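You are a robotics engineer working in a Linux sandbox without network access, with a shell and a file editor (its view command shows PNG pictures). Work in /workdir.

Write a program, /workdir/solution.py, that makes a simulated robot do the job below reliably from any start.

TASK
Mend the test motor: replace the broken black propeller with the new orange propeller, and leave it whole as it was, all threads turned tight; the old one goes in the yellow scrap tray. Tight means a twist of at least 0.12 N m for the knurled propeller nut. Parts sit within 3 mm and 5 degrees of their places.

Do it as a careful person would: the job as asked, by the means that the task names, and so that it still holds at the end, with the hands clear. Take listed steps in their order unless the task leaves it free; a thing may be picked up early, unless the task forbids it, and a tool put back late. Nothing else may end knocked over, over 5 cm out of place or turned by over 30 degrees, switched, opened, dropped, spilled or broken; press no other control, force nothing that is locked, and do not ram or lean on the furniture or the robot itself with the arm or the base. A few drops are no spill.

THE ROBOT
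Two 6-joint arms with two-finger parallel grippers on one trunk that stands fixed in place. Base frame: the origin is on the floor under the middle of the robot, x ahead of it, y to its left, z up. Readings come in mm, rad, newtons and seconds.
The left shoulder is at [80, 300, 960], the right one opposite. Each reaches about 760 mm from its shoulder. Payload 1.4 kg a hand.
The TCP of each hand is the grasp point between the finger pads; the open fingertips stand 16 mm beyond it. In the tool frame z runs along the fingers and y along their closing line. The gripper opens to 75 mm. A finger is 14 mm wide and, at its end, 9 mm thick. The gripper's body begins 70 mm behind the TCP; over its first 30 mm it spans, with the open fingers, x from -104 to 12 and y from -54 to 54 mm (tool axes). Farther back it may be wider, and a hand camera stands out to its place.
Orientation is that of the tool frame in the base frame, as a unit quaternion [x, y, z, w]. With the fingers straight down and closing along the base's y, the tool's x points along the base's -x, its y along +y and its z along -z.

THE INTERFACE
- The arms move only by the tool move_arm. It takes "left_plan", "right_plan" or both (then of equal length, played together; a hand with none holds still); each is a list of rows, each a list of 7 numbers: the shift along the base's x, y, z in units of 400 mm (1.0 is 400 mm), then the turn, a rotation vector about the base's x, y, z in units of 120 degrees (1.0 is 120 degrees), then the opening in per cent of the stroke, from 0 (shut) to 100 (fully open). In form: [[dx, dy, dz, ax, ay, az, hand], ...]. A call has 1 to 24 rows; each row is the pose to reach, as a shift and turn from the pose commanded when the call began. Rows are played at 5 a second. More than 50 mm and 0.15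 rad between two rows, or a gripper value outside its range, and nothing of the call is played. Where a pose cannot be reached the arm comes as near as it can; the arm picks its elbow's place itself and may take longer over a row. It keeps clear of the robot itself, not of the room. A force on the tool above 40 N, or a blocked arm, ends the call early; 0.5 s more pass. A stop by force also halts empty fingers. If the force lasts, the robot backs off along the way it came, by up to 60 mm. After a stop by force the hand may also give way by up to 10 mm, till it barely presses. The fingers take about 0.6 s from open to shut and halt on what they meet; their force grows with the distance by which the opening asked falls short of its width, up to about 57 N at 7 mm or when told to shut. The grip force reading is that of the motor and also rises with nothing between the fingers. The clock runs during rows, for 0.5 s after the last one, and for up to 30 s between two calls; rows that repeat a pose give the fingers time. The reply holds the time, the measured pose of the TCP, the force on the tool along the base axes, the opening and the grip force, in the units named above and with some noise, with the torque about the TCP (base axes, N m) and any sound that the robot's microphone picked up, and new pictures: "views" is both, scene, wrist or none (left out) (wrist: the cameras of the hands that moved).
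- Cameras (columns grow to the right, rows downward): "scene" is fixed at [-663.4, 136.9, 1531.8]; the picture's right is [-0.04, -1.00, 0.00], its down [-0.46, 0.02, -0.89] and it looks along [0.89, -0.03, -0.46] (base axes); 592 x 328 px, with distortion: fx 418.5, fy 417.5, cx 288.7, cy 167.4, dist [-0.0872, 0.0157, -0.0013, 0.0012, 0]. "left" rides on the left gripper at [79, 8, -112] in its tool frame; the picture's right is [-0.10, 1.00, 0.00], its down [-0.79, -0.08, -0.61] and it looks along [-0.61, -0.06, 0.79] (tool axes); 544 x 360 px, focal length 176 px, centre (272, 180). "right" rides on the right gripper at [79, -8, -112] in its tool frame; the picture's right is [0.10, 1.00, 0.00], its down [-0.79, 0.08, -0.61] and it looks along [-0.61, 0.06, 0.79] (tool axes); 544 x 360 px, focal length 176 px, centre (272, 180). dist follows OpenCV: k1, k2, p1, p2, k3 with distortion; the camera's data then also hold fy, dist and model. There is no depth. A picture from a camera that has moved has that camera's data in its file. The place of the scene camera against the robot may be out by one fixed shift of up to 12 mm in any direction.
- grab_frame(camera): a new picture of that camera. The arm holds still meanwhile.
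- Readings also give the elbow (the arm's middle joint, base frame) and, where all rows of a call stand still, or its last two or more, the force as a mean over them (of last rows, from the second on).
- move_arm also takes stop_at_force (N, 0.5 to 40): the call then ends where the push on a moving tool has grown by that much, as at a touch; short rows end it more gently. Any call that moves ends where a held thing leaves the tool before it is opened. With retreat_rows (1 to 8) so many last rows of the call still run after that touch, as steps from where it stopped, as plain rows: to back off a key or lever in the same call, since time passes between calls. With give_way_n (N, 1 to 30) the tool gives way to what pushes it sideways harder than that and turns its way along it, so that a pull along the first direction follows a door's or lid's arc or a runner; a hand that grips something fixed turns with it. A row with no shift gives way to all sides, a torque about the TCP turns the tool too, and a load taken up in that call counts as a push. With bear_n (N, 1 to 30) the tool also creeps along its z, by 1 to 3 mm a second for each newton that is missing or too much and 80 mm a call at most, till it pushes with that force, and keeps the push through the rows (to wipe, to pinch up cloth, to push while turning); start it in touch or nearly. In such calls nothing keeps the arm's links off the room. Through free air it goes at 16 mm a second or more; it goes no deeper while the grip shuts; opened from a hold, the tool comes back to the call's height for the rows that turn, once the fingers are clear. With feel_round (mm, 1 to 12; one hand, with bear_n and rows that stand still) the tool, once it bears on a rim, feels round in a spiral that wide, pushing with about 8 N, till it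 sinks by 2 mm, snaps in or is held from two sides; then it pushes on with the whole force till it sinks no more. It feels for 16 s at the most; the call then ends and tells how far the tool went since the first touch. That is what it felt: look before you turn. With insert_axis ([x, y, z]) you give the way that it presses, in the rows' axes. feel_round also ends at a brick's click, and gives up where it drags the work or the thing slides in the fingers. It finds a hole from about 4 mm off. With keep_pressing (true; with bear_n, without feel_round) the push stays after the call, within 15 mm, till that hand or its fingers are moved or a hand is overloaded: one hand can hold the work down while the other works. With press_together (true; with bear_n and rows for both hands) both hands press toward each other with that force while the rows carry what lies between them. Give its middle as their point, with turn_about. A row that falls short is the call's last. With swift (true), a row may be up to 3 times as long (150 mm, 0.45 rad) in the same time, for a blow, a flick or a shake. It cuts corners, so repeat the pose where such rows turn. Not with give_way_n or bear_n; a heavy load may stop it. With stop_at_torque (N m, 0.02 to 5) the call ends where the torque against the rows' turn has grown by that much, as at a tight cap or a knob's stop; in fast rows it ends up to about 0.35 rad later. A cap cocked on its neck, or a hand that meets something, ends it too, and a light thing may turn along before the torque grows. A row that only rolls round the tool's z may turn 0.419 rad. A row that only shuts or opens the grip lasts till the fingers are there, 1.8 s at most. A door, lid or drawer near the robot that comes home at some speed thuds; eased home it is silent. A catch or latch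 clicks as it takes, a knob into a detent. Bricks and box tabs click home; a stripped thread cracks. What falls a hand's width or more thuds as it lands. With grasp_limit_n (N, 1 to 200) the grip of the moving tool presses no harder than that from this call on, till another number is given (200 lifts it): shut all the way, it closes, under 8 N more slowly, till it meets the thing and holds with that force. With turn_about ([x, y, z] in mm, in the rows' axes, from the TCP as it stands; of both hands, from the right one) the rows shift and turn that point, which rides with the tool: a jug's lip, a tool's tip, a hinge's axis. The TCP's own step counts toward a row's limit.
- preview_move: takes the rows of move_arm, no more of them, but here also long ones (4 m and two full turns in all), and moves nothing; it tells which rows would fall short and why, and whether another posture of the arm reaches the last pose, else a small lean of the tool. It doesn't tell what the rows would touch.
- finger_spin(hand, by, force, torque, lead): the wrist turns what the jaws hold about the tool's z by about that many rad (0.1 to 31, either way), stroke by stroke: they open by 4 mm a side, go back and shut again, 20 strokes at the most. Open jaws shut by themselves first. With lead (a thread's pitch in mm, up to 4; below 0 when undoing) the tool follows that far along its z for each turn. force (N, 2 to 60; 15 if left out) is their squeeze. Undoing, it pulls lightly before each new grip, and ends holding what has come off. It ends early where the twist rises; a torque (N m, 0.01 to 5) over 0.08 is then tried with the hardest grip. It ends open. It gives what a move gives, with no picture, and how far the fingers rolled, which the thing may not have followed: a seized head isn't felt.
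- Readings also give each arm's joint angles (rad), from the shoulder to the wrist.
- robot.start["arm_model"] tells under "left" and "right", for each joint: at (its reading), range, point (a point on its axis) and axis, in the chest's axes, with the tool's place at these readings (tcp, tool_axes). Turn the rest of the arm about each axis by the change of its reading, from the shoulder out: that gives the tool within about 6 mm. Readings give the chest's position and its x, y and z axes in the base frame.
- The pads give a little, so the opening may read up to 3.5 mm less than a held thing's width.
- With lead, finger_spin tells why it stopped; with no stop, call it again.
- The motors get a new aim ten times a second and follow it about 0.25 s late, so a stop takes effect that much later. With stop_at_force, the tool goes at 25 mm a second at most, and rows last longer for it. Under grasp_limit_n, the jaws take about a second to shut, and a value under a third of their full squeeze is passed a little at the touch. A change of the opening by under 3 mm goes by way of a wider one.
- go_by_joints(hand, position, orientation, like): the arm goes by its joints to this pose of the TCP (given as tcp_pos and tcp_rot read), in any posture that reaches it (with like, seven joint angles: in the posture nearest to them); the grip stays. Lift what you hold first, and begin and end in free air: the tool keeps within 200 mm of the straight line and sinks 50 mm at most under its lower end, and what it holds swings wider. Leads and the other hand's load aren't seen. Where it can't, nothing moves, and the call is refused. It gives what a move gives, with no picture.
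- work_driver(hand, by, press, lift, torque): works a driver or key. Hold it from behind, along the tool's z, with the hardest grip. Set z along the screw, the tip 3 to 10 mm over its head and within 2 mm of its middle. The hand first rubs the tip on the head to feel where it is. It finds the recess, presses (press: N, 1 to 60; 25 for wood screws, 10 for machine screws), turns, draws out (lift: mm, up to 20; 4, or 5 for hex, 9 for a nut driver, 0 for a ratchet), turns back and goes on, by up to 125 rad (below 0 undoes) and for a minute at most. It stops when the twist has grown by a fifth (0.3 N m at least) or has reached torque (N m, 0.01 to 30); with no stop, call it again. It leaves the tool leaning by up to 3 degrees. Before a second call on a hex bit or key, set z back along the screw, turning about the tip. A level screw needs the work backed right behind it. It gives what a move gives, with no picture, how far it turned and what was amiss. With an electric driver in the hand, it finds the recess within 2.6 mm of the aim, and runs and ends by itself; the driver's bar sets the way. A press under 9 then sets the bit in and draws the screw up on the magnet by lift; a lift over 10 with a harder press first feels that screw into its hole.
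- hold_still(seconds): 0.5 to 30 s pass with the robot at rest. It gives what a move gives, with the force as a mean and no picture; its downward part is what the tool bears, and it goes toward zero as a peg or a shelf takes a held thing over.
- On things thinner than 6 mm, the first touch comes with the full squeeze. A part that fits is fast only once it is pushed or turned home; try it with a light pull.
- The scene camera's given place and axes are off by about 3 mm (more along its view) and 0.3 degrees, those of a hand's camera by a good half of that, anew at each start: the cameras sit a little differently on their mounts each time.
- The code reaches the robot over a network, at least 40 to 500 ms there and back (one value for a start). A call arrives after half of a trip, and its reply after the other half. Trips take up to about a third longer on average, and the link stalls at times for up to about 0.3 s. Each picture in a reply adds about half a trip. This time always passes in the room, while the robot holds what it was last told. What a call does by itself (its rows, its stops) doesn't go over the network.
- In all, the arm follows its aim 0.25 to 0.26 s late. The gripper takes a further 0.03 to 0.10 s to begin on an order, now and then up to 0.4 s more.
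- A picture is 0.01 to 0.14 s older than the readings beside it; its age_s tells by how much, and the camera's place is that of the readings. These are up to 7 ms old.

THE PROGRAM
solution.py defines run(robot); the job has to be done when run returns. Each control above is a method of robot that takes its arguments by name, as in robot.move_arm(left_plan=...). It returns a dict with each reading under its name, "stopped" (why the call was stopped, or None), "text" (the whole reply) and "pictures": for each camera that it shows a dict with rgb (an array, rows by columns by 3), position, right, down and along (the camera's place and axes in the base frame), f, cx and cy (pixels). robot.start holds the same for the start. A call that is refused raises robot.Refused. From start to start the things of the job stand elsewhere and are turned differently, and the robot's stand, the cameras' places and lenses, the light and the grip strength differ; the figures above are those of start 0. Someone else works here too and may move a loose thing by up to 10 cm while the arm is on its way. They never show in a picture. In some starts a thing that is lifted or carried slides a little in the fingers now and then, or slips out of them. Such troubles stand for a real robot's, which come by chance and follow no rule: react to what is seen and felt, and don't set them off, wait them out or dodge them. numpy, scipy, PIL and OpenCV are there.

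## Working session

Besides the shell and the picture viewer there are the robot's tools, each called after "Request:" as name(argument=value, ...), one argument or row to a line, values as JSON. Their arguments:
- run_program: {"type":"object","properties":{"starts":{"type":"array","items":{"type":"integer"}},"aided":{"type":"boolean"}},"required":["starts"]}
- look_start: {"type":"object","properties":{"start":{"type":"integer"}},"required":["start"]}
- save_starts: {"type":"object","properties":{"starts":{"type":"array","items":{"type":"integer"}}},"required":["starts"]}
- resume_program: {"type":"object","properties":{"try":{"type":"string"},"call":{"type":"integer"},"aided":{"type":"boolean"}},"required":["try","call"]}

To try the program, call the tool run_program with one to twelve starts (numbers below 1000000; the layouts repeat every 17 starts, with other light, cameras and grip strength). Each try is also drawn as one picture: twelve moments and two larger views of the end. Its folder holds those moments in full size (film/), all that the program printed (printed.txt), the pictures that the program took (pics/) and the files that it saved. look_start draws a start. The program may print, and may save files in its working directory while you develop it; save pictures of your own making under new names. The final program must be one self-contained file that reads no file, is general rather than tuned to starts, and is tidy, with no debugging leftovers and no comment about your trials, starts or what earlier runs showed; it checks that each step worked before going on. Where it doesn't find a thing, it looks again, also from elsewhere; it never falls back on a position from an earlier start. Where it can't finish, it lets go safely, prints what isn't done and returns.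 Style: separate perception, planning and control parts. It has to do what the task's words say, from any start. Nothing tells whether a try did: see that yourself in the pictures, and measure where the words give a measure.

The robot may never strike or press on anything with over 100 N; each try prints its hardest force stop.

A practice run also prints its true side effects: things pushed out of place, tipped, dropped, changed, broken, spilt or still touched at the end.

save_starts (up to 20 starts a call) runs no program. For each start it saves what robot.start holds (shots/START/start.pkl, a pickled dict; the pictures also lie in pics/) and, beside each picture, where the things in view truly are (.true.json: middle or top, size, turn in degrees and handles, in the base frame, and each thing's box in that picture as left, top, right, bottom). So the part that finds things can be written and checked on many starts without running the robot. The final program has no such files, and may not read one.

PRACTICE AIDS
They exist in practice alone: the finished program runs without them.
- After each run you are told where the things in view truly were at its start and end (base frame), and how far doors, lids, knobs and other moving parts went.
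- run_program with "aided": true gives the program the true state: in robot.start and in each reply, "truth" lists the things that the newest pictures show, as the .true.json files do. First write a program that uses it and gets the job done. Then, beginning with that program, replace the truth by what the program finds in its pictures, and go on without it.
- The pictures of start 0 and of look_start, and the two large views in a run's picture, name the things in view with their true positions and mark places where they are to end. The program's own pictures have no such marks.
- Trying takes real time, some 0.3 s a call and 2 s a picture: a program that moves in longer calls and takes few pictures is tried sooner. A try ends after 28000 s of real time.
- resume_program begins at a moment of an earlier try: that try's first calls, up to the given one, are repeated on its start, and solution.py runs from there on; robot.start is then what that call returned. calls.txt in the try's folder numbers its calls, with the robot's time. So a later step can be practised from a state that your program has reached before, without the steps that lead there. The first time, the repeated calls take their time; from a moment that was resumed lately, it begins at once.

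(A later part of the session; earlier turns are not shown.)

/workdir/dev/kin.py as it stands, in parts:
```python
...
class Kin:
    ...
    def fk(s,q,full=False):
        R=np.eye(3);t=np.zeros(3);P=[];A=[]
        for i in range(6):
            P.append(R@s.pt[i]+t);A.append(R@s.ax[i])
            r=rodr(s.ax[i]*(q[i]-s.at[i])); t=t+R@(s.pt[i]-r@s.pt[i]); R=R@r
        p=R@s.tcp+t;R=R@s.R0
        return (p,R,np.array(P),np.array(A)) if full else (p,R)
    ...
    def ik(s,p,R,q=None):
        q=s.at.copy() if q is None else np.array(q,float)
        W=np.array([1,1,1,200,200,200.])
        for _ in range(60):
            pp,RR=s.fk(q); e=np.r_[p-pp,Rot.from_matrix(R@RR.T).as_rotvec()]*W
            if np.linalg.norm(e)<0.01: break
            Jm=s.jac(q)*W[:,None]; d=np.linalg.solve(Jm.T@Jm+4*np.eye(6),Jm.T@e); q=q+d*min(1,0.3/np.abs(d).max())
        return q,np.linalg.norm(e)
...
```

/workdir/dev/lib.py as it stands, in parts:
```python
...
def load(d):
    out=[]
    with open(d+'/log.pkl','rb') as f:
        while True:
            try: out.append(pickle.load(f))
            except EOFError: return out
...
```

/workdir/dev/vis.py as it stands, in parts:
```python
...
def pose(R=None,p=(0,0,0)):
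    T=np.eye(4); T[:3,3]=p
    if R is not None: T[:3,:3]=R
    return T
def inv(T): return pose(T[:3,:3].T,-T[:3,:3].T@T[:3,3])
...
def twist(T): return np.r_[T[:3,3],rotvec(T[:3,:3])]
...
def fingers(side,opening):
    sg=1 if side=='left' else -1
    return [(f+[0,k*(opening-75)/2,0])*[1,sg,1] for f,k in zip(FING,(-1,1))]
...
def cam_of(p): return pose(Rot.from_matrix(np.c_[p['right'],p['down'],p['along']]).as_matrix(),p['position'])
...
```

```bash
cd /workdir; cat dev/vis.py; cat dev/t10.py; cat dev/t11.py
```

```text
import numpy as np, cv2
from scipy.spatial.transform import Rotation as Rot
def turn(w): return cv2.Rodrigues(np.asarray(w,float))[0]
def rotvec(R): return Rot.from_matrix(R).as_rotvec()
def pose(R=None,p=(0,0,0)):
    T=np.eye(4); T[:3,3]=p
    if R is not None: T[:3,:3]=R
    return T
def inv(T): return pose(T[:3,:3].T,-T[:3,:3].T@T[:3,3])
def apply(T,P): return np.asarray(P,float)@T[:3,:3].T+T[:3,3]
def nudge(x): return pose(turn(x[3:]),x[:3])
def twist(T): return np.r_[T[:3,3],rotvec(T[:3,:3])]
def box(x0,x1,y0,y1,z0,z1): return np.array([(x,y,z) for x in(x0,x1) for y in(y0,y1) for z in{z0,z1}],float)
def lathe(prof,n=40):
    a=np.arange(n)*2*np.pi/n
    return np.concatenate([np.c_[r*np.cos(a),r*np.sin(a),np.full(n,z)] for r,z in prof])
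class View:
    def __init__(s,pic):
        s.rgb=pic['rgb']; s.f=pic['f']; s.c=np.array([pic['cx'],pic['cy']])-0.5
        im=s.rgb.astype(np.float32); s.h,s.w=im.shape[:2]
        v=im.mean(2); sat=(im.max(2)-im.min(2))/(v+1); m=(v>90)&(im.max(2)<245)&(sat<0.25)
        g=np.median(im[m]/v[m][:,None],axis=0) if m.sum()>500 else np.ones(3)
        im=im/g.astype(np.float32); s.im=im; R,G,B=im.transpose(2,0,1)
        s.ch={'dark':-im.mean(2),'any':im.mean(2),'bright':im.mean(2),'red':R-G,'yellow':(R+G)/2-B,'blue':B-(R+G)/2,'orange':R-B}
    def px(s,Y): return Y[...,:2]/np.maximum(Y[...,2:],5)*s.f+s.c
    def at(s,name,uv):
        uv=uv.astype(np.float32)
        return cv2.remap(s.ch[name],uv[...,0],uv[...,1],cv2.INTER_LINEAR,borderMode=cv2.BORDER_REPLICATE)
def hull(uv): return cv2.convexHull(uv.astype(np.float32),returnPoints=False)[:,0]
def outline(view,T,parts,hidden=None,gap=2.0):
    layer=np.zeros((view.h,view.w),np.uint8); out=[]
    for k,(pts,ch,*chain) in enumerate(parts,1):
        Y=apply(T,pts)
        if Y[:,2].min()<10: continue
        uv=view.px(Y)
        if chain:
            h=np.arange(len(pts))[::1 if cv2.contourArea(uv.astype(np.float32),True)>0 else -1]; a,b=h[:-1],h[1:]
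        else:
            h=hull(uv); a,b=h,np.roll(h,-1)
        poly=np.round(uv[h]*8).astype(np.int32)
        cv2.fillPoly(layer,[poly],k,shift=3); cv2.polylines(layer,[poly],True,k,3,shift=3)
        if ch is None: continue
        e=uv[b]-uv[a]; L=np.linalg.norm(e,axis=1); cum=np.r_[0,np.cumsum(L)]
        t=np.arange(gap/2,cum[-1],gap); i=np.searchsorted(cum,t,'right')-1; u=(t-cum[i])/L[i]
        keep=(L[i]<8)|((u*L[i]>1.5)&((1-u)*L[i]>1.5)); i,u=i[keep],u[keep]
        w=u/Y[b[i],2]/(u/Y[b[i],2]+(1-u)/Y[a[i],2])
        out.append((pts[a[i]]+(pts[b[i]]-pts[a[i]])*w[:,None],np.c_[e[i,1],-e[i,0]]/L[i,None],np.full(len(i),k)))
    if not out: return np.zeros((0,3)),np.zeros((0,2)),np.zeros(0,int)
    P,N,K=map(np.concatenate,zip(*out)); uv=np.round(view.px(apply(T,P))).astype(int)
    if hidden is not None: layer[hidden]=255
    ok=(uv>=3).all(1)&(uv[:,0]<view.w-3)&(uv[:,1]<view.h-3); ok[ok]=layer[uv[ok,1],uv[ok,0]]<=K[ok]
    return P[ok],N[ok],K[ok]-1
def edges(view,uv,N,K,parts,reach):
    t=np.arange(-reach-1,reach+1.01,0.25); d=np.zeros(len(uv)); g=np.zeros(len(uv))
    for k in set(K):
        m=K==k; ch=parts[k][1]; line=uv[m,None]+t[None,:,None]*N[m,None]; side=np.c_[-N[m,1],N[m,0]][:,None]*0.8
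        prof=(view.at(ch,line)+view.at(ch,line+side)+view.at(ch,line-side))/3
        fall=prof[:,:-6]-prof[:,6:]; tt=t[3:-3]
        if ch=='any': fall=np.abs(fall)
        peak=(fall[:,1:-1]>=fall[:,:-2])&(fall[:,1:-1]>fall[:,2:])
        j=(np.where(peak,fall[:,1:-1],0)*np.exp(-0.5*(tt[1:-1]/reach)**2)).argmax(1)+1; r=np.arange(len(j))
        near=np.clip(j[:,None]+np.arange(-4,5),0,len(tt)-1); w=np.maximum(fall[r[:,None],near]-0.7*fall[r,j,None],0)+1e-6
        d[m]=(w*tt[near]).sum(1)/w.sum(1); g[m]=fall[r,j]*peak[r,j-1]
    return d,g
def fit(view,T0,parts,cov,hidden=None,reaches=(6,4,3,2,2),start=None):
    T=T0 if start is None else start; prior=np.linalg.inv(cov)
    for reach in reaches:
        P,N,K=outline(view,T,parts,hidden)
        if len(P)<8: return T,np.zeros((6,6)),0,None
        uv=view.px(apply(T,P)); d,g=edges(view,uv,N,K,parts,reach); goal=uv+d[:,None]*N
        sure=np.clip((g-5)/15,0,1)
        for it in range(4):
            Y=apply(T,P); r=((goal-view.px(Y))*N).sum(1)
            G=np.c_[N,-(N*Y[:,:2]).sum(1)/Y[:,2]]*(view.f/Y[:,2:])@T[:3,:3]; Jm=np.c_[G,np.cross(P,G)]
            w=sure/(1+(r/(reach/4 if it else reach/2))**2)/0.7**2
            H=Jm.T@(Jm*w[:,None])
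            T=T@nudge(np.linalg.solve(H+prior,Jm.T@(w*r)-prior@twist(inv(T0)@T)))
    return T,H,float(np.mean((np.abs(r)<0.8)&(g>8))),(P,N,K,goal,r,g)
def draw(view,T,parts,hidden=None,info=None,s=4,pad=12,crop=None):
    P,N,K=outline(view,T,parts,hidden);uv=view.px(apply(T,P))
    x0,y0=np.maximum(uv.min(0).astype(int)-pad,0);x1,y1=uv.max(0).astype(int)+pad
    if crop: x0,y0,x1,y1=crop
    im=cv2.resize(view.rgb[y0:y1,x0:x1,::-1].copy(),None,fx=s,fy=s,interpolation=cv2.INTER_CUBIC)
    for u in uv: cv2.circle(im,tuple((((u-[x0,y0]+.5)*s-.5)*8).astype(int)),8,(0,255,0),-1,shift=3)
    if info is not None:
        for u,g in zip(info[3],info[5]):
            if g>8: cv2.circle(im,tuple((((u-[x0,y0]+.5)*s-.5)*8).astype(int)),6,(255,0,255),-1,shift=3)
    return im[::-1,::-1]
def sheet(ims,cols,path='/workdir/dev/m.png',size=None):
    if size: ims=[cv2.resize(np.ascontiguousarray(i),None,fx=size/max(i.shape[:2]),fy=size/max(i.shape[:2]),interpolation=cv2.INTER_AREA) for i in ims]
    H=max(i.shape[0] for i in ims);W=max(i.shape[1] for i in ims)
    ims=[cv2.copyMakeBorder(np.ascontiguousarray(i),0,H-i.shape[0],0,W-i.shape[1],0) for i in ims]
    while len(ims)%cols: ims.append(ims[0]*0)
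    cv2.imwrite(path,np.vstack([np.hstack(ims[r:r+cols]) for r in range(0,len(ims),cols)]))
import pickle
_f=pickle.load(open('/workdir/dev/fingers.pkl','rb')); FING=[(a+b)/2 for a,b in zip(_f['left'],_f['right'])]
NOM={'left':nudge(np.array([78.7006,7.8193,-113.6023,-0.4966,-0.547,1.6009])),'right':nudge(np.array([78.6127,-7.5789,-112.7802,-0.5336,-0.4837,1.4149]))}
def fingers(side,opening):
    sg=1 if side=='left' else -1
    return [(f+[0,k*(opening-75)/2,0])*[1,sg,1] for f,k in zip(FING,(-1,1))]
def hand_mask(view,mount,side,opening):
    m=np.zeros((view.h,view.w),np.uint8); T=inv(mount)
    for f in fingers(side,opening):
        y=f[-1,1]; extra=np.array([[8,y,-70],[8,f[0,1],-72],[-100,y,-50]])
        uv=view.px(apply(T,np.r_[f,extra])); cv2.fillConvexPoly(m,np.round(uv[hull(uv)]).astype(np.int32),1)
    m[232:,120:425]=1
    return cv2.dilate(m,np.ones((5,5)))>0
def cam_of(p): return pose(Rot.from_matrix(np.c_[p['right'],p['down'],p['along']]).as_matrix(),p['position'])
def calib_mount(views,side):
    X=[]
    for v in views:
        T,H,sc,_=fit(v,inv(NOM[side]),[(f,'dark',True) for f in fingers(side,75)],np.diag([2,2,2,.002,.002,.002])**2,reaches=(8,5,3,2)); X.append(twist(NOM[side]@T))
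    return inv(inv(NOM[side])@nudge(np.median(X,0))),np.std(X,0)
from vis import *; from lib import load; from kin import Kin,J
np.set_printoptions(suppress=True,precision=2,linewidth=200)
OFF={('4','left'):[-0.09,0.73,0.31,0.39,3.35,-1.72],('4','right'):[0.06,-1.13,0.63,0.98,-2.34,-0.24],('8','left'):[-0.17,-0.06,0.93,-4.09,1.11,0.54],('8','right'):[-0.02,-0.72,0.38,-2.38,-3.75,1.79]}
D0=dict(px=50,py=60,pz=6,lx0=-46.5,lx1=-34,ly=35,bx=28,bx1=28,by=28,bz0=46,bz1=49,r=21,z0=59,z1=83,cb=17,cz=110.,c8=17,c16=16,c24=13.7,c30=11,c35=8,c39=4.5,c41=2.3,nr=12)
def parts(D,state):
    P=[(box(-D['px'],D['px'],-D['py'],D['py'],D['pz'],D['pz']),'any'),(box(D['lx0'],D['lx1'],-D['ly'],D['ly'],D['pz'],D['pz']),'yellow')]
    P+=[(box(x-3,x+3,y-3,y+3,6,46),None) for x in(-22,22) for y in(-22,22)]
    P+=[(box(-D['bx'],D['bx1'],-D['by'],D['by'],D['bz0'],D['bz1']),'dark'),(box(22,52,-17,17,20,58),None),(lathe([(21,50),(21,84),(8,92)]),None),(lathe([(D['r'],D['z0']),(D['r'],D['z1'])]),None)]
    P+=[(box(-10,10,-102,102,99,108),None)] if state!='bare' else []
    if state=='cone': P+=[(lathe([(D['cb'],D['cz'])]+[(D[f'c{z}'],110+z) for z in(8,16,24,30,35,39,41)]+[(0.5,152)]),'red')]
    if state=='nut': P+=[(lathe([(D['nr'],109),(D['nr'],121)]),'yellow')]
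    return P
S=[]
for run,st,state,sl,c in(('004_start4','4','cone',slice(None),(400,40)),('004_start8','8','cone',slice(None),(400,-60)),('003_start4','4','cone',slice(3,None),(400,40)),('007_start4','4','nut',slice(5,12),(400,40))):
    L=load('../runs/'+run) if run[:3]!='003' else None
    if L is None: continue
    for side in('left','right'):
        K=Kin(L[0][2],side);off=np.radians(OFF[st,side]);rs=[r for n,kw,r in L[1:] if side in r.get('pictures',{})][sl]
        if not rs: continue
        vs=[View(r['pictures'][side]) for r in rs]
        mount,sd=calib_mount(vs if run[:3]=='004' else [View(L[0][2]['pictures'][side])],side);print(run,side,mount[:3,3]-NOM[side][:3,3],sd[:3])
        cams=[]
        for r in rs:
            q=np.array(r[side+'_joint angles'])[J];p0,R0=K.fk(q);p1,R1=K.fk(q+off)
            cams.append(pose(R1,p1)@inv(pose(R0,p0))@cam_of(r['pictures'][side])@inv(NOM[side])@mount)
        O=pose(None,[c[0],c[1],735]);big=np.diag([10,10,10,.04,.04,.04])**2;best=(0,)
        hid=[hand_mask(v,mount,side,r[side+'_opening']) for v,r in zip(vs,rs)]
        k=0 if run[:3]=='007' else 0
        for dx in(-10,0,10):
            for dy in(-12,0,12):
              for dz in (-10,5):
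                T,H,sc,info=fit(vs[k],inv(cams[k])@O@pose(None,[dx,dy,dz]),parts(D0,state),big,hid[k],reaches=(10,8,6,4,3,2))
                if sc>best[0]: best=(sc,cams[k]@T)
        O=best[1];scs=[]
        for v,cam,h,r in zip(vs,cams,hid,rs):
            T,H,sc,info=fit(v,inv(cam)@O,parts(D0,state),np.diag([3,3,3,.015,.015,.015])**2,h);scs.append(sc)
            if sc>0.45 and len(info[0])>60: S.append(dict(v=v,T=T,h=h,state=state,key=(run,side),r=r,mount=mount,K=K))
        print(np.array(scs))
def sdist(v,T,pts,goal):
    uv=v.px(apply(T,pts));a=uv[hull(uv)];e=np.roll(a,-1,0)-a;n=np.c_[e[:,1],-e[:,0]]/np.linalg.norm(e,axis=1)[:,None]
    return ((goal[:,None]-a)*n).sum(2).max(1)
D=dict(D0);keys=list(D)
for rnd in range(8):
    A=np.eye(len(keys))/2**2;b=np.array([D0[k]-D[k] for k in keys])/2**2
    for k in('px','py'): i=keys.index(k);A[i,i]+=0.0
    PP={st:[parts(D,st)]+[parts({**D,k:D[k]+0.05},st) for k in keys] for st in('cone','nut')}
    for s in S:
        v=s['v'];pp=PP[s['state']];s['T'],H,s['sc'],info=fit(v,s['T'],pp[0],np.diag([5,5,5,.03,.03,.03])**2,s['h'],reaches=(3,2));P,N,K,goal,r,g=s['info']=info;T=s['T']
        Jd=np.zeros((len(r),len(keys)))
        for j in range(len(keys)):
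            for k in set(K):
                if not np.array_equal(pp[0][k][0],pp[j+1][k][0]): m=K==k;Jd[m,j]=(sdist(v,T,pp[0][k][0],goal[m])-sdist(v,T,pp[j+1][k][0],goal[m]))/0.05
        Y=apply(T,P);G=np.c_[N,-(N*Y[:,:2]).sum(1)/Y[:,2]]*(v.f/Y[:,2:])@T[:3,:3];Jm=np.c_[G,np.cross(P,G)];w=np.clip((g-5)/15,0,1)/(1+(r/.5)**2)/.5**2
        Jd=Jd-Jm@np.linalg.solve(Jm.T@(Jm*w[:,None])+1e-3*np.eye(6),Jm.T@(Jd*w[:,None]))
        A+=Jd.T@(Jd*w[:,None]);b+=Jd.T@(w*r)
    for k,val in(('py',60),): i=keys.index(k);A[i,i]+=1e4;b[i]+=1e4*(val-D[k])
    x=np.linalg.solve(A,b);D={k:D[k]+d for k,d in zip(keys,x)}
print({k:(round(float(v),2),round(float(s),2)) for (k,v),s in zip(D.items(),np.sqrt(np.diag(np.linalg.inv(A))))});print(len(S),np.mean([s['sc'] for s in S]))
pickle.dump([{k:v for k,v in s.items() if k in('T','key','r','mount','K','sc','state')} for s in S],open('standfits.pkl','wb'))
sheet([draw(s['v'],s['T'],parts(D,s['state']),s['h'],s['info'],s=5) for s in S[::len(S)//7][:6]+S[-4:-2]],4,size=480)
from vis import *; from kin import *
from scipy.optimize import least_squares
np.set_printoptions(suppress=True,precision=2,linewidth=200)
S=pickle.load(open('standfits.pkl','rb'))
def gravity(K,q):
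    p,R,P,A=K.fk(q,True)
    ms=[(1.0,(P[1]+P[2])/2,1),(1.0,(P[2]+P[3])/2,2),(0.4,P[4],3),(0.35,P[5],4),(0.6,p+R@np.array([-35,0,-95.]),5)]
    t=np.zeros(6)
    for m,c,k in ms:
        for i in range(k+1): t[i]+=A[i]@np.cross((c-P[i])/1000,[0,0,-9.81*m])
    return t
for key in dict.fromkeys(s['key'] for s in S):
    if key[0][:3]!='004': continue
    ss=[s for s in S if s['key']==key and abs(s['T'][1,3]/s['T'][2,3])<0.75];side=key[1];K=ss[0]['K'];c=(400,40) if key[0][-1]=='4' else (400,-60)
    Q=np.array([np.array(s['r'][side+'_joint angles'])[J] for s in ss]);G=np.array([gravity(K,q) for q in Q]);dQ=np.sign(np.diff(np.vstack([Q[:1],Q]),axis=0))
    B=[inv(pose(*K.fk(q)[::-1]))@cam_of(s['r']['pictures'][side])@inv(NOM[side]) for q,s in zip(Q,ss)]
    def res(x,mode):
        O=pose(turn([0,0,x[9]]),np.r_[c,740]+x[6:9]) if mode<3 else pose(None,np.r_[c,740]);out=[]
        for i,s in enumerate(ss):
            dq=x[:6]+(x[10:16]*G[i] if mode>0 else 0)+(x[16:22]*dQ[i] if mode>1 else 0)
            tool=pose(*K.fk(Q[i]+dq)[::-1])@B[i]
            seen=O@inv(s['T'])@inv(s['mount'])
            out.append(np.r_[seen[:3,3]-tool[:3,3],np.degrees(rotvec(seen[:3,:3]@tool[:3,:3].T))])
        return np.array(out)
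    print(key,len(ss),'G',G.mean(0),G.std(0))
    for mode in range(4):
        x=least_squares(lambda x:np.r_[(res(x,mode)*[1,1,1,4,4,4]).ravel(),x[:6]/0.05,x[10:]/0.02],np.zeros(22),x_scale='jac',loss='soft_l1').x
        print(' ',mode,'rms',np.sqrt((res(x,mode)**2).mean(0)),'off',np.degrees(x[:6]),'O',x[6:9],np.degrees(x[9]).round(2),np.degrees(x[10:16]) if mode else '',np.degrees(x[16:]) if mode>1 else '')
```

View /workdir/start0/pics/000_scene.png

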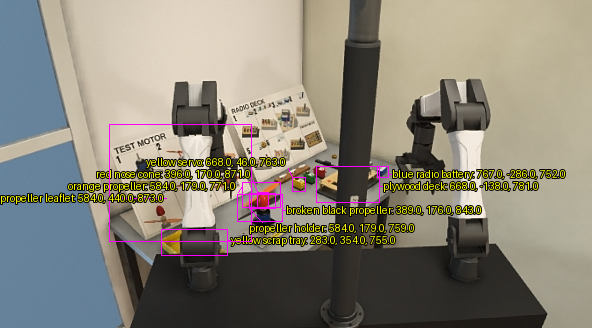

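```bash
cd /workdir; cat solution.py; ls runs/008_start4 runs/008_start4/pics runs/007_start4/pics; cat shots/4/pics/000_scene.true.json | python3 -c "import json,sys; d=json.load(sys.stdin); print(type(d)); [print(x) for x in (d if isinstance(d,list) else d.items())]"; cat dev/mont.py; cat dev/tr.py
```

```text
import sys; sys.path.insert(0,'/workdir/dev')
from lib import *
import io,contextlib
def run(robot):
  with open('out.txt','w') as f, contextlib.redirect_stdout(f):
    robot=Log(robot)
    a=TArm(robot,'left',[-0.09,0.73,0.31,0.39,3.35,-1.72])
    b=TArm(robot,'right',[0.06,-1.13,0.63,0.98,-2.34,-0.24])
    b.to([380,-170,920],DOWN); b.grip(22)
    a.to([397,300,960],DOWN)
    a.to([380,170,980],rz(-60)*ry(-10)*DOWN)
    a.to([380,40,1010],rz(-88)*ry(-45)*DOWN,'both')
    b.to([380,-170,920],rz(90)*DOWN); a.go(a.cp,views='both')
    b.grip(75); a.go(a.cp,views='both')
    b.to([380,-170,920],rz(-80)*DOWN); a.go(a.cp,views='both')
runs/007_start4/pics:
000_left.json
000_left.png
000_right.json
000_right.png
000_scene.json
000_scene.png
011_left.json
011_left.png
012_left.json
012_left.png
028_left.json
028_left.png
029_left.json
029_left.png
030_left.json
030_left.png
034_left.json
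034_left.png
035_left.json
035_left.png
037_left.json
037_left.png
054_left.json
054_left.png
070_left.json
070_left.png
086_left.json
086_left.png
088_left.json
088_left.png
089_left.json
089_left.png
093_left.json
093_left.png
096_left.json
096_left.png
099_left.json
099_left.png

runs/008_start4:
calls.txt
film
film.png
log.pkl
out.txt
pics
printed.txt
solution.py

runs/008_start4/pics:
000_left.json
000_left.png
000_right.json
000_right.png
000_scene.json
000_scene.png
006_left.json
006_left.png
006_scene.json
006_scene.png
008_left.json
008_left.png
008_scene.json
008_scene.png
010_left.json
010_left.png
010_scene.json
010_scene.png
014_left.json
014_left.png
014_scene.json
014_scene.png
<class 'dict'>
('time_s', 0.0)
('things', [{'name': 'orange propeller', 'centre': [536.0, -23.0, 771.0], 'size': [203.0, 19.0, 11.0], 'yaw': -103.0, 'tilt': 0, 'foot_top_z': [766.0, 777.0], 'box': [253, 144, 309, 153]}, {'name': 'red nose cone', 'centre': [400.0, 40.0, 871.0], 'size': [35.0, 33.0, 42.0], 'yaw': -90.0, 'tilt': 0, 'foot_top_z': [850.0, 892.0], 'box': [257, 162, 269, 176]}, {'name': 'broken black propeller', 'centre': [400.0, 50.0, 843.0], 'size': [184.0, 19.0, 11.0], 'yaw': -90.0, 'tilt': 0, 'foot_top_z': [838.0, 849.0], 'box': [230, 167, 290, 176]}, {'name': 'scrap tray', 'top': [450.0, 250.0, 744.0], 'size': [94.0, 244.0], 'yaw': -90.0}, {'name': 'plywood deck', 'centre': [375.0, -370.0, 781.0], 'size': [224.0, 130.0, 82.0], 'yaw': -90.0, 'tilt': 0, 'foot_top_z': [740.0, 822.0], 'box': [349, 161, 425, 203]}, {'name': 'yellow scrap tray', 'centre': [450.0, 250.0, 755.0], 'size': [100.0, 250.0, 30.0], 'yaw': -90.0, 'tilt': 0, 'foot_top_z': [740.0, 770.0], 'box': [185, 144, 221, 213]}, {'name': 'green servo', 'centre': [505.0, -300.0, 763.0], 'size': [20.0, 54.0, 46.0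], 'yaw': -88.0, 'tilt': 0, 'foot_top_z': [740.0, 786.0], 'box': [353, 143, 361, 158]}, {'name': 'yellow servo', 'centre': [505.0, -240.0, 763.0], 'size': [20.0, 54.0, 46.0], 'yaw': -93.0, 'tilt': 0, 'foot_top_z': [740.0, 786.0], 'box': [337, 145, 346, 160]}, {'name': 'red servo', 'centre': [505.0, -360.0, 763.0], 'size': [20.0, 54.0, 46.0], 'yaw': -86.0, 'tilt': 0, 'foot_top_z': [740.0, 786.0], 'box': [368, 142, 379, 157]}, {'name': 'white servo horn', 'centre': [590.0, -300.0, 757.0], 'size': [36.0, 12.0, 10.0], 'yaw': -90.0, 'tilt': 0, 'foot_top_z': [752.0, 761.0]}, {'name': 'white servo horn', 'centre': [590.0, -245.0, 757.0], 'size': [36.0, 12.0, 10.0], 'yaw': -90.0, 'tilt': 0, 'foot_top_z': [752.0, 761.0], 'box': [333, 132, 344, 137]}, {'name': 'white servo horn', 'centre': [590.0, -355.0, 757.0], 'size': [36.0, 12.0, 10.0], 'yaw': -90.0, 'tilt': 0, 'foot_top_z': [752.0, 761.0]}, {'name': 'horn holder', 'centre': [590.0, -300.0, 748.0], 'size': [170.0, 36.0, 17.0], 'yaw': -90.0, 'tilt': 0, 'foot_top_z': [740.0, 757.0], 'box': [330, 130, 372, 142]}, {'name': 'black clamp strap', 'centre': [545.0, -460.0, 747.0], 'size': [16.0, 116.0, 14.0], 'yaw': -87.0, 'tilt': 0, 'foot_top_z': [740.0, 754.0]}, {'name': 'grey receiver', 'centre': [410.0, -545.0, 752.0], 'size': [48.0, 24.0, 24.0], 'yaw': -94.0, 'tilt': 0, 'foot_top_z': [740.0, 764.0], 'box': [420, 165, 437, 174]}, {'name': 'blue radio battery', 'centre': [340.0, -545.0, 752.0], 'size': [48.0, 24.0, 24.0], 'yaw': -85.0, 'tilt': 0, 'foot_top_z': [740.0, 764.0], 'box': [428, 182, 438, 192]}])
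import sys,cv2,numpy as np
# usage: mont.py out cols scale rot [crop x0,y0,x1,y1 | -] files...
out,cols,sc,rot,crop=sys.argv[1],int(sys.argv[2]),float(sys.argv[3]),int(sys.argv[4]),sys.argv[5]
ims=[]
for f in sys.argv[6:]:
    i=cv2.imread(f)
    if crop!='-':
        x0,y0,x1,y1=map(int,crop.split(',')); i=i[y0:y1,x0:x1]
    if rot: i=i[::-1,::-1]
    i=cv2.resize(np.ascontiguousarray(i),None,fx=sc,fy=sc,interpolation=cv2.INTER_CUBIC if sc>=1 else cv2.INTER_AREA)
    p=f.split('/'); lab=p[-1][:-4]
    if len(p)>2 and p[-3][:3].isdigit(): lab=p[-3][:3]+'/'+lab
    cv2.putText(i,lab,(3,14),0,0.5,(0,0,0),3);cv2.putText(i,lab,(3,14),0,0.5,(0,255,255),1)
    ims.append(i)
H=max(i.shape[0] for i in ims);W=max(i.shape[1] for i in ims)
ims=[cv2.copyMakeBorder(i,0,H-i.shape[0],0,W-i.shape[1],0) for i in ims]
while len(ims)%cols: ims.append(ims[0]*0)
cv2.imwrite(out,np.vstack([np.hstack(ims[r:r+cols]) for r in range(0,len(ims),cols)]))
from lib import *
import sys
L=load(sys.argv[1]);last={}
for i,(n,kw,r) in enumerate(L):
    s=''
    for t in r.get('truth') or []:
        if any(k in t['name'] for k in('nut','cone','black prop','orange prop','propeller holder','yellow scrap')):
            v=(t['centre'],t['yaw'],t.get('tilt'),t.get('size'),t.get('foot_top_z'))
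            if last.get(t['name'])!=v: s+=f" [{t['name'].split()[-1][:4]+t['name'][:2]} {v[0]} y{v[1]} t{v[2]}"+(f" {v[3]} {v[4]}]" if t['name'] not in last else ']')
            last[t['name']]=v
    if s: print(i,n,r.get('t'),s)
```

```bash
cd /workdir; python3 - <<'E'
import pickle,numpy as np
np.set_printoptions(suppress=True,precision=2,linewidth=200)
s=pickle.load(open('shots/4/start.pkl','rb'))
for k,v in s.items():
    if k=='pictures':
        for c,p in v.items(): print(c,{a:(b if a!='rgb' else b.shape) for a,b in p.items()})
    elif k!='text': print(k,v)
f=pickle.load(open('dev/fingers.pkl','rb'))
print([(a+b)/2 for a,b in zip(f['left'],f['right'])])
E
```

```text
stopped None
t 0.0
left_tcp_pos [397.0, 299.9, 886.2]
left_tcp_rot [0.006, 1.0, 0.005, 0.003]
left_contact_force [-0.4, -0.4, -0.8]
left_moment [0.0, -0.01, -0.01]
left_opening 75.1
left_grip_force 0.1
left_joint angles [0.007, 0.461, 0.0, 1.63, 1.045, 1.581, -0.005]
left_elbow [195.9, 299.4, 1195.0]
right_tcp_pos [397.0, -299.8, 884.7]
right_tcp_rot [-0.006, 1.0, -0.004, 0.002]
right_contact_force [0.4, 0.5, -0.1]
right_moment [-0.01, -0.03, 0.01]
right_opening 75.0
right_grip_force 0.1
right_joint angles [0.005, 0.463, 0.0, 1.634, 1.042, 1.576, -0.007]
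right_elbow [197.9, -297.3, 1198.0]
chest position [0.1, -0.0, 960.0]
chest axes [[1.0, 0.0, 0.0], [0.0, 1.0, 0.0], [0.0, 0.0, 1.0]]
head pan, tilt [-0.089, 1.025]
scene {'position': array([  28.1,   -6.6, 1480.8]), 'right': array([-0.09, -1.  ,  0.  ]), 'down': array([-0.85,  0.08, -0.52]), 'along': array([ 0.52, -0.05, -0.85]), 'f': 242.6, 'cx': 288.7, 'cy': 167.4, 'fy': 242.0, 'dist': array([-0.09,  0.02, -0.  ,  0.  ,  0.  ]), 'model': 'radial', 'age_s': 0.026, 'rgb': (328, 592, 3)}
right {'position': array([ 317.7, -308.3,  997.3]), 'right': array([-0.11,  0.99, -0.01]), 'down': array([0.78, 0.09, 0.61]), 'along': array([ 0.61,  0.06, -0.79]), 'f': 175.6, 'cx': 272.0, 'cy': 180.0, 'age_s': 0.03, 'rgb': (360, 544, 3)}
left {'position': array([317.7, 307.6, 999.1]), 'right': array([0.11, 0.99, 0.01]), 'down': array([ 0.78, -0.09,  0.61]), 'along': array([ 0.61, -0.06, -0.79]), 'f': 175.6, 'cx': 272.0, 'cy': 180.0, 'age_s': 0.038, 'rgb': (360, 544, 3)}
arm_model {'left': {'at': [0.00611, 0.46129, 0.0, 1.62996, 1.04528, 1.58144, -0.00524], 'range': [[-2.58309, 3.01942], [-1.53589, 2.05949], [0.0, 0.0], [0.03491, 3.05433], [-1.53589, 1.53589], [0.03491, 3.10669], [-2.05949, 2.05949]], 'point': [[60.0, 300.0, -40.9], [80.0, 299.9, 0.0], [80.0, 299.9, 0.0], [197.5, 299.1, 236.4], [439.9, 297.6, 166.6], [479.8, 297.4, 92.8], [440.4, 298.0, 57.3]], 'axis': [[0.0, 0.0, -1.0], [0.0062, 1.0, 0.0], [0.0, 0.0, 0.0], [0.0062, 1.0, 0.0], [0.0062, 1.0, 0.0], [1.0, -0.0062, 0.0049], [-0.005, -0.0106, 0.9999]], 'slides': [False, False, False, False, False, False, False], 'tcp': [397.1, 299.9, -73.9], 'tool_axes': [[-0.9999, 0.0114, -0.0049], [0.0113, 0.9999, 0.0107], [0.005, 0.0106, -0.9999]]}, 'right': {'at': [0.00471, 0.46286, 0.0, 1.63363, 1.04161, 1.5769, -0.0075], 'range': [[-2.58309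, 3.01942], [-1.53589, 2.05949], [0.0, 0.0], [0.03491, 3.05433], [-1.53589, 1.53589], [0.03491, 3.10669], [-2.05949, 2.05949]], 'point': [[60.0, -300.0, -40.9], [80.0, -299.9, 0.0], [80.0, -299.9, 0.0], [197.9, -299.3, 236.2], [439.9, -298.2, 165.2], [479.7, -298.1, 91.3], [440.3, -298.5, 55.9]], 'axis': [[0.0, 0.0, 1.0], [-0.0046, 1.0, 0.0], [0.0, 0.0, 0.0], [-0.0046, 1.0, 0.0], [-0.0046, 1.0, 0.0], [-1.0, -0.0046, -0.0036], [0.0036, -0.0061, -1.0]], 'slides': [False, False, False, False, False, False, False], 'tcp': [396.8, -299.8, -75.2], 'tool_axes': [[-0.9999, -0.0121, -0.0035], [-0.0121, 0.9999, -0.0061], [0.0036, -0.0061, -1.0]]}}
[array([[  6.  , -62.22, -54.78],
       [  6.23, -58.19, -45.98],
       [  6.29, -50.15, -27.28],
       [  6.1 , -43.95, -10.97],
       [  6.16, -42.4 ,  -0.91],
       [  5.94, -40.88,   8.97],
       [  5.2 , -40.1 ,  15.17],
       [  3.08, -39.01,  17.09],
       [ -0.05, -38.53,  16.45],
       [ -4.49, -37.6 ,  13.64],
       [-17.26, -37.86,   1.67],
       [-26.92, -37.86, -13.06],
       [-35.49, -37.74, -26.09],
       [-44.86, -37.57, -41.12]]), array([[  6.39,  60.37, -61.57],
       [  6.22,  59.54, -49.4 ],
       [  6.03,  51.41, -29.84],
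       [  6.06,  44.26, -12.79],
       [  5.87,  42.4 ,  -0.93],
       [  5.58,  40.82,   8.84],
       [  4.76,  40.45,  15.04],
       [  3.47,  38.61,  17.56],
       [ -0.08,  37.92,  16.66],
       [ -4.01,  37.01,  12.17],
       [-15.57,  36.77,  -2.18],
       [-21.94,  36.93, -11.89],
       [-27.51,  37.07, -20.5 ],
       [-34.87,  37.13, -32.92]])]
```

```bash
cd /workdir; python3 dev/mont.py dev/m.png 3 1 1 - runs/007_start4/pics/{011,028,034,054,086,099}_left.png; cat runs/007_start4/solution.py; cat runs/007_start4/out.txt | cut -c1-260 | grep -v '^  to' | head -70
```

```text
import sys; sys.path.insert(0,'/workdir/dev')
from lib import *
import io,contextlib
def run(robot):
  with open('out.txt','w') as f, contextlib.redirect_stdout(f):
    robot=Log(robot)
    a=TArm(robot,'left',[-0.09,0.73,0.31,0.39,3.35,-1.72])
    c=np.array([398.7,48.3,838.5]); R=rz(0)*DOWN
    a.to([397,300,920],R); a.open=70
    a.to(c+[0,0,70],R,tol=1.5)
    a.to(c+[0,0,20],R,tol=2.0)
    a.grip(0,grasp_limit_n=20)
    a.go(a.cp+[0,0,55],hold=2,views='wrist',step=10)
    a.to([300,130,890],R,'wrist')
    a.to([300,130,765],R,tol=2)
    a.go(a.cp+[0,0,-30],step=3,stop_at_force=4,views='wrist'); a.sync()
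    a.grip(50,'wrist')
    a.to([300,130,900],R,'wrist')
    a.to(c+[0,0,60],R,'wrist',tol=2)
    a.to(c+[-40,0,10],ry(-30)*R,'wrist')
    a.to(c+[-40,0,-20],ry(-50)*R,'wrist')
    a.to(c+[-30,0,60],R)
    a.to(c+[0,0,60],rz(60)*R,'wrist',tol=2)
    a.to(c+[0,0,60],rz(-60)*R,'wrist',tol=2)
    a.to(c+[0,0,60],rz(-20)*R,'wrist',tol=2)
    a.to(c+[0,0,18],rz(-20)*R,'wrist',tol=1.5)
    a.grip(0,'wrist',grasp_limit_n=20)
    for i in range(3):
        a.call('finger_spin',by=-3.0,force=30,lead=-1.0)
        a.go(a.cp,views='wrist')
grip t 11.8 p [399.6  49.1 859.1] tilt [0.  0.4] yaw -0.0 F [0.6, -1.1, -0.2] M [-0.01, 0.01, 0.01] op 34.1 16.3 
go t 14.1 p [399.8  49.8 909.3] tilt [-0.2  0.5] yaw -0.0 F [-0.3, 1.0, -0.3] M [-0.03, -0.03, -0.01] op 34.1 16.6 
     heard: pop
go t 31.2 p [307.8 127.9 788.9] tilt [ 2. -1.] yaw -0.0 F [-1.1, 1.3, 6.2] M [-0.3, -0.62, 0.02] op 33.8 18.1 stopped in row 3 (left hand): the force on the tool changed by as much as was asked; the commanded pose now lies on the row's line, as far along as th
     stopped in row 3 (left hand): the force on the tool changed by as much as was asked; the commanded pose now lies on the row's line, as far along as the tool got
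grip t 32.7 p [311.2 128.9 790.5] tilt [ 2.8 -0.8] yaw 0.6 F [-0.5, 0.2, 1.7] M [0.07, 0.01, 0.02] op 50.0 0.0 
go t 38.1 p [399.8  49.  897.3] tilt [0. 0.] yaw -0.0 F [-0.4, 0.4, 0.1] M [0.03, -0.02, -0.01] op 50.0 0.0 
go t 59.4 p [398.5  47.3 895.8] tilt [ 0.  -0.1] yaw 59.8 F [2.7, -1.7, 0.1] M [0.02, 0.0, -0.01] op 50.0 0.0 
go t 76.5 p [398.4  48.3 894.8] tilt [-0.2  0.2] yaw -60.0 F [2.6, -2.4, 0.2] M [0.0, 0.0, -0.01] op 50.0 0.1 
go t 91.2 p [397.5  47.9 895.5] tilt [-0.1  0.1] yaw -20.0 F [-1.3, 0.6, -1.2] M [0.03, -0.02, 0.01] op 50.0 0.1 
go t 93.5 p [399.6  47.1 856.6] tilt [ 0.2 -0.2] yaw -19.9 F [1.2, -1.2, 2.6] M [0.05, -0.02, 0.0] op 50.0 0.1 
grip t 96.6 p [399.5  48.9 852.4] tilt [0.  0.4] yaw -20.2 F [0.3, 0.8, 1.5] M [-0.08, 0.03, 0.05] op 22.6 16.4 
finger_spin t 134.4 p [401.2  50.5 852.4] tilt [-1.2  1.1] yaw 59.3 F [1.6, -1.2, 2.0] M [-0.14, -0.12, -0.02] op 22.9 28.1 the arm has no room for the strokes
     fingers rolled: -1.641 | strokes: 5 | stopped: the arm has no room for the strokes
go t 135.2 p [400.8  50.7 852.1] tilt [-1.4  1.2] yaw 59.6 F [1.1, -0.4, -0.3] M [-0.13, -0.13, -0.02] op 23.1 19.6 
finger_spin t 163.0 p [400.9  50.6 849.5] tilt [-1.3  1.3] yaw 57.7 F [2.1, -0.8, 0.4] M [-0.06, -0.07, -0.03] op 22.6 27.0 the arm has no room for the strokes
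     fingers rolled: -0.262 | strokes: 3 | stopped: the arm has no room for the strokes
go t 163.9 p [400.8  51.  849.5] tilt [-1.4  1.4] yaw 57.9 F [1.9, -2.3, 0.1] M [-0.05, -0.05, -0.08] op 22.7 18.8 
finger_spin t 191.2 p [399.8  50.2 849.2] tilt [-0.8  1.1] yaw 75.2 F [1.6, 1.0, 0.4] M [0.03, 0.03, -0.04] op 23.4 27.5 the arm has no room for the strokes
     fingers rolled: -0.244 | strokes: 3 | stopped: the arm has no room for the strokes
go t 192.1 p [399.5  50.4 849.2] tilt [-0.9  1.2] yaw 75.4 F [1.3, -0.4, -0.2] M [-0.05, 0.04, -0.03] op 23.5 19.1 
```

View /workdir/dev/m.png

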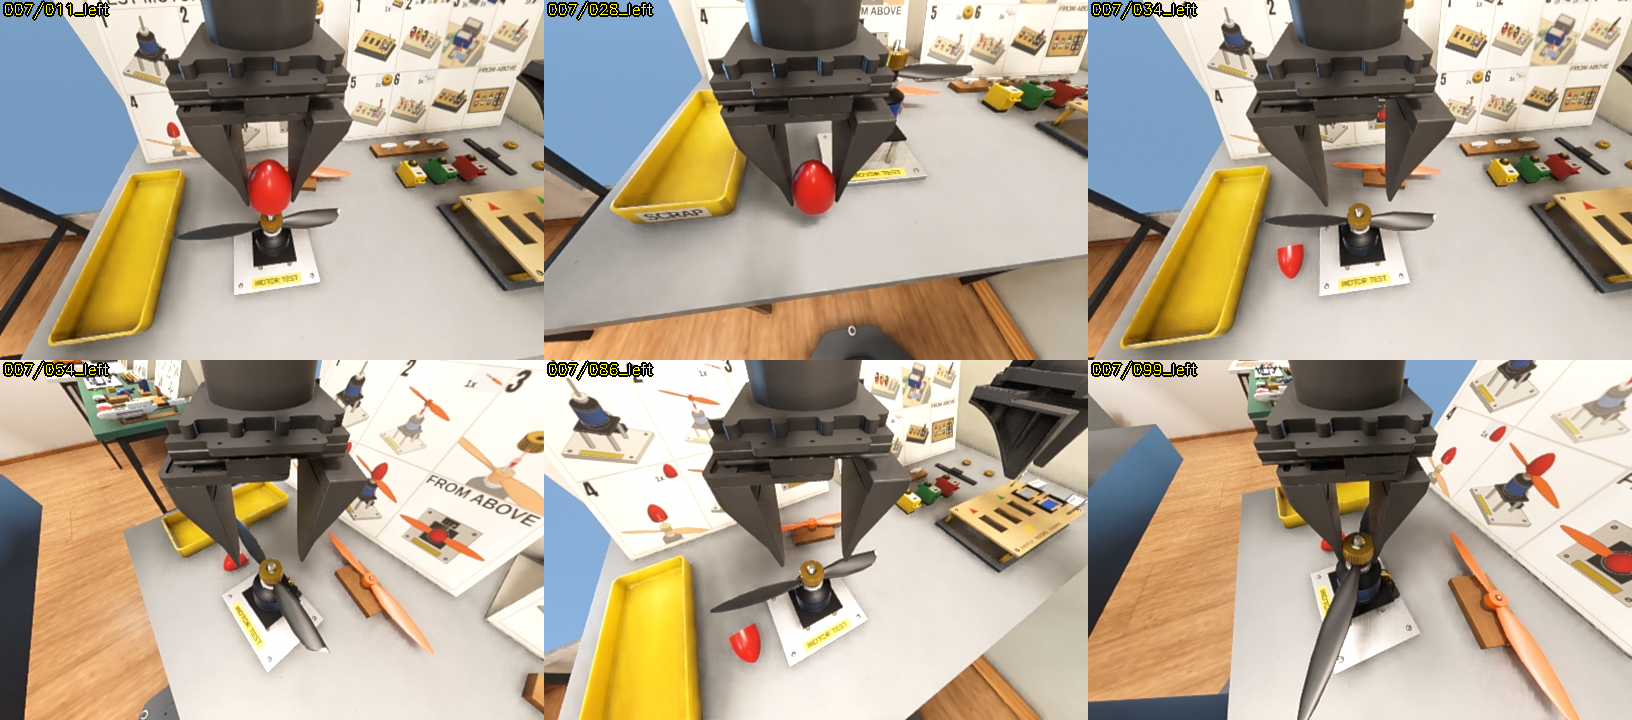

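```bash
cd /workdir/dev; cat ../runs/005_start8/solution.py; python3 - <<'E'
from lib import *
np.set_printoptions(suppress=True,precision=1,linewidth=200,sign=' ')
L=load('../runs/007_start4');side='left';K=Kin(L[0][2],side)
cp=np.array(L[0][2][side+'_tcp_pos']);cR=Rot.from_quat(L[0][2][side+'_tcp_rot']);q0=np.array(L[0][2][side+'_joint angles'])[J];qc0=q0
for i,(n,kw,r) in enumerate(L[1:27],1):
    if n!='move_arm': continue
    row=np.array(kw[side+'_plan'][-1]);cp=cp+row[:3]*400;cR=Rot.from_rotvec(row[3:6]*2*np.pi/3)*cR
    q=np.array(r[side+'_joint angles'])[J];qc,_=K.ik(cp,cR.as_matrix(),q)
    f=lambda v:' '.join('%6.1f'%x for x in v*1000)
    print(i,'dc',f(qc-qc0),'| dq',f(q-q0),'| lag',f(qc-q));q0=q;qc0=qc
E
python3 - <<'E'
import pickle,sys,numpy as np
sys.path.insert(0,'/workdir/dev')
from vis import *; from kin import *
np.set_printoptions(suppress=True,precision=3,linewidth=200)
X=[]
for n in range(34):
    s=pickle.load(open(f'/workdir/shots/{n}/start.pkl','rb'));K=Kin(s,'left');p,R=K.fk(K.at);pic=s['pictures']['left']
    X.append(np.r_[twist(inv(pose(R,p))@cam_of(pic)),pic['f'],pic['cx'],pic['cy'],s['chest position'],p])
X=np.array(X);print(X.mean(0),X.std(0),sep='\n')
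E
```

```text
import sys; sys.path.insert(0,'/workdir/dev')
from lib import *; from kin import *
import io,contextlib
def run(robot):
  with open('out.txt','w') as f, contextlib.redirect_stdout(f):
    robot=Log(robot)
    side='right'; K=Kin(robot.start,side); a=Arm(robot,side)
    rng=np.random.default_rng(1); rec=[]
    q0,_=K.ik(np.array([380,-130,925.]),(rz(40)*DOWN).as_matrix())
    def goq(q,hold=1):
        p,R=K.fk(q); a.go(p,Rot.from_matrix(R),hold=hold); rec.append((q.copy(),np.array(a.last[side+'_joint angles'])[J],a.p,a.R.as_quat(),a.last[side+'_contact_force'],a.last[side+'_moment']))
    a.go(a.cp+[0,0,40]); goq(q0)
    # triangular ramps in all joints
    for k in list(range(1,9))+list(range(7,-9,-1))+list(range(-7,1)): goq(q0+0.006*k*np.array([1,1,1,2,2,2]))
    for i in range(30): goq(q0+rng.normal(0,0.03,6)*[1,.6,.6,1,1,2])
    goq(q0,hold=10); goq(q0,hold=20)
    pickle.dump(rec,open('rec.pkl','wb'))
1 dc   -5.5  -37.0 -106.4  123.9  -68.7   34.9 | dq   -2.0  -25.0  -91.0  114.0  -63.0   26.0 | lag   -3.5  -12.0  -15.4    9.9   -5.7    8.9
2 dc  584.9  354.6 -509.7  165.1   -5.0  587.9 | dq  580.0  327.0 -508.0  164.0  -15.0  593.0 | lag    1.4   15.6  -17.1   11.0    4.3    3.9
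3 dc   -5.4    0.0   -0.0    0.0   10.0  -12.0 | dq   -2.0    8.0  -12.0    7.0    8.0   -7.0 | lag   -2.0    7.6   -5.1    4.0    6.3   -1.1
4 dc    3.0   21.6  174.6 -194.1   -1.7   12.0 | dq    3.0   28.0  147.0 -178.0    0.0   11.0 | lag   -2.0    1.2   22.4  -12.1    4.6   -0.1
5 dc   -3.6  -22.0   -0.0    0.0    0.0  -12.0 | dq   -3.0   -1.0    0.0    0.0    0.0   -7.0 | lag   -2.6  -19.8   22.4  -12.1    4.6   -5.1
6 dc    3.6   -0.0    0.0   -0.0   -0.0    8.6 | dq    2.0    0.0    0.0    0.0    0.0    0.0 | lag   -1.0  -19.8   22.4  -12.1    4.6    3.5
7 dc   -3.0    0.0   -0.0    0.0    0.0   -0.0 | dq   -2.0   -2.0    2.0    0.0    0.0    2.0 | lag   -2.0  -17.8   20.4  -12.1    4.6    1.5
8 dc   -0.0    0.0   -0.0    0.0   -0.0   -0.0 | dq    0.0   -2.0    3.0    3.0    7.0   -2.0 | lag   -2.0  -15.8   17.4  -15.1   -2.4    3.5
9 dc   -0.0  -14.3 -194.0  208.3   -0.0    0.0 | dq   -2.0  -16.0 -171.0  191.0   -1.0   -2.0 | lag   -0.0  -14.1   -5.5    2.1   -1.4    5.5
10 dc  -39.9 -497.0  868.5 -361.5   -3.3  -44.9 | dq  -38.0 -495.0  852.0 -355.0    0.0  -35.0 | lag   -1.9  -16.1   11.0   -4.4   -4.7   -4.5
11 dc   -2.9  270.3  211.8 -470.2   -5.0   -6.0 | dq   -5.0  176.0  204.0 -405.0   -4.0  -12.0 | lag    0.1   78.2   18.8  -69.5   -5.7    1.5
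12 dc    5.9    0.0    0.0   -0.0    3.3   12.0 | dq    1.0    0.0    0.0   -3.0    0.0    2.0 | lag    5.0   78.2   18.8  -66.5   -2.4   11.5
13 dc   -0.0    0.0    0.0   -0.0    0.0   -0.0 | dq    0.0    0.0    0.0   -2.0    0.0    0.0 | lag    5.0   78.2   18.8  -64.5   -2.4   11.5
14 dc    0.0    0.0   -0.0    0.0    0.0    0.0 | dq    0.0    2.0    0.0   -3.0    0.0    0.0 | lag    5.0   76.2   18.8  -61.5   -2.4   11.5
15 dc   -0.0    0.0    0.0   -0.0    0.0   -0.0 | dq    0.0    0.0    0.0   -4.0    0.0    0.0 | lag    5.0   76.2   18.8  -57.5   -2.4   11.5
16 dc    0.0    0.0    0.0   -0.0    0.0    0.0 | dq   -1.0    0.0    0.0   -3.0    0.0    0.0 | lag    6.0   76.2   18.8  -54.5   -2.4   11.5
17 dc    0.0    0.0    0.0   -0.0    0.0    0.0 | dq    0.0    0.0    0.0   -2.0    0.0    0.0 | lag    6.0   76.2   18.8  -52.5   -2.4   11.5
18 dc    0.0    0.0    0.0   -0.0    0.0    0.0 | dq    0.0    0.0    0.0   -2.0    0.0    0.0 | lag    6.0   76.2   18.8  -50.5   -2.4   11.5
19 dc    0.0   -0.0   -0.0    0.0   -0.0    0.0 | dq    0.0    2.0    0.0   -2.0    0.0    0.0 | lag    6.0   74.2   18.8  -48.5   -2.4   11.5
20 dc    0.0    0.0    0.0    0.0    0.0    0.0 | dq    0.0    0.0    0.0    0.0    0.0    0.0 | lag    6.0   74.2   18.8  -48.5   -2.4   11.5
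21 dc    0.0    0.0    0.0   -0.0    0.0    0.0 | dq    0.0    0.0    0.0   -1.0    0.0    0.0 | lag    6.1   74.2   18.8  -47.5   -2.4   11.5
22 dc    0.0    0.0    0.0   -0.0    0.0    0.0 | dq    0.0    0.0    0.0   -2.0    0.0    0.0 | lag    6.1   74.2   18.8  -45.5   -2.4   11.5
23 dc    0.0   88.9   14.3 -103.2   -0.0   -0.0 | dq   -2.0   -9.0   -3.0    9.0    2.0    0.0 | lag    8.1  172.1   36.1 -157.7   -4.4   11.5
24 dc   -0.0   -0.0    0.0   -0.0    0.0    0.0 | dq   -4.0   -7.0    0.0   -4.0   10.0    7.0 | lag   12.1  179.1   36.1 -153.7  -14.4    4.5
25 dc    5.2 -278.4 -116.8  433.6   -3.3    5.5 | dq   11.0 -171.0 -201.0  444.0   -8.0   -2.0 | lag    6.2   71.7  120.3 -164.1   -9.7   12.0
26 dc   43.3  474.7 -753.8  288.9   -7.5   46.0 | dq   38.0  492.0 -779.0  268.0   -4.0   40.0 | lag   11.5   54.5  145.5 -143.2  -13.1   18.0
[  78.93     7.733 -113.608   -0.496   -0.548    1.602  175.6    272.     180.      -0.009    0.018  960.024  396.403  300.276  887.056]
[0.192 0.14  0.243 0.001 0.001 0.001 0.    0.    0.    0.085 0.089 0.097 1.706 2.033 2.153]
```

```bash
cd /workdir/dev; python3 - <<'E'
import pickle,numpy as np
import matplotlib; matplotlib.use('Agg'); import matplotlib.pyplot as plt
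rec=pickle.load(open('../runs/005_start8/rec.pkl','rb'))
C=np.array([r[0] for r in rec])*1000;Q=np.array([r[1] for r in rec])*1000
fig,ax=plt.subplots(2,6,figsize=(18,7))
for j in range(6):
    ax[0,j].plot(C[:33,j]-C[0,j],(C-Q)[:33,j],'.-');ax[0,j].grid()
    ax[1,j].plot(np.diff(C[:,j])[32:],(C-Q)[33:,j],'.');ax[1,j].grid()
plt.tight_layout();plt.savefig('m.png',dpi=80)
E
```

```text
Traceback (most recent call last):
  File "<stdin>", line 2, in <module>
ModuleNotFoundError: No module named 'matplotlib'
```

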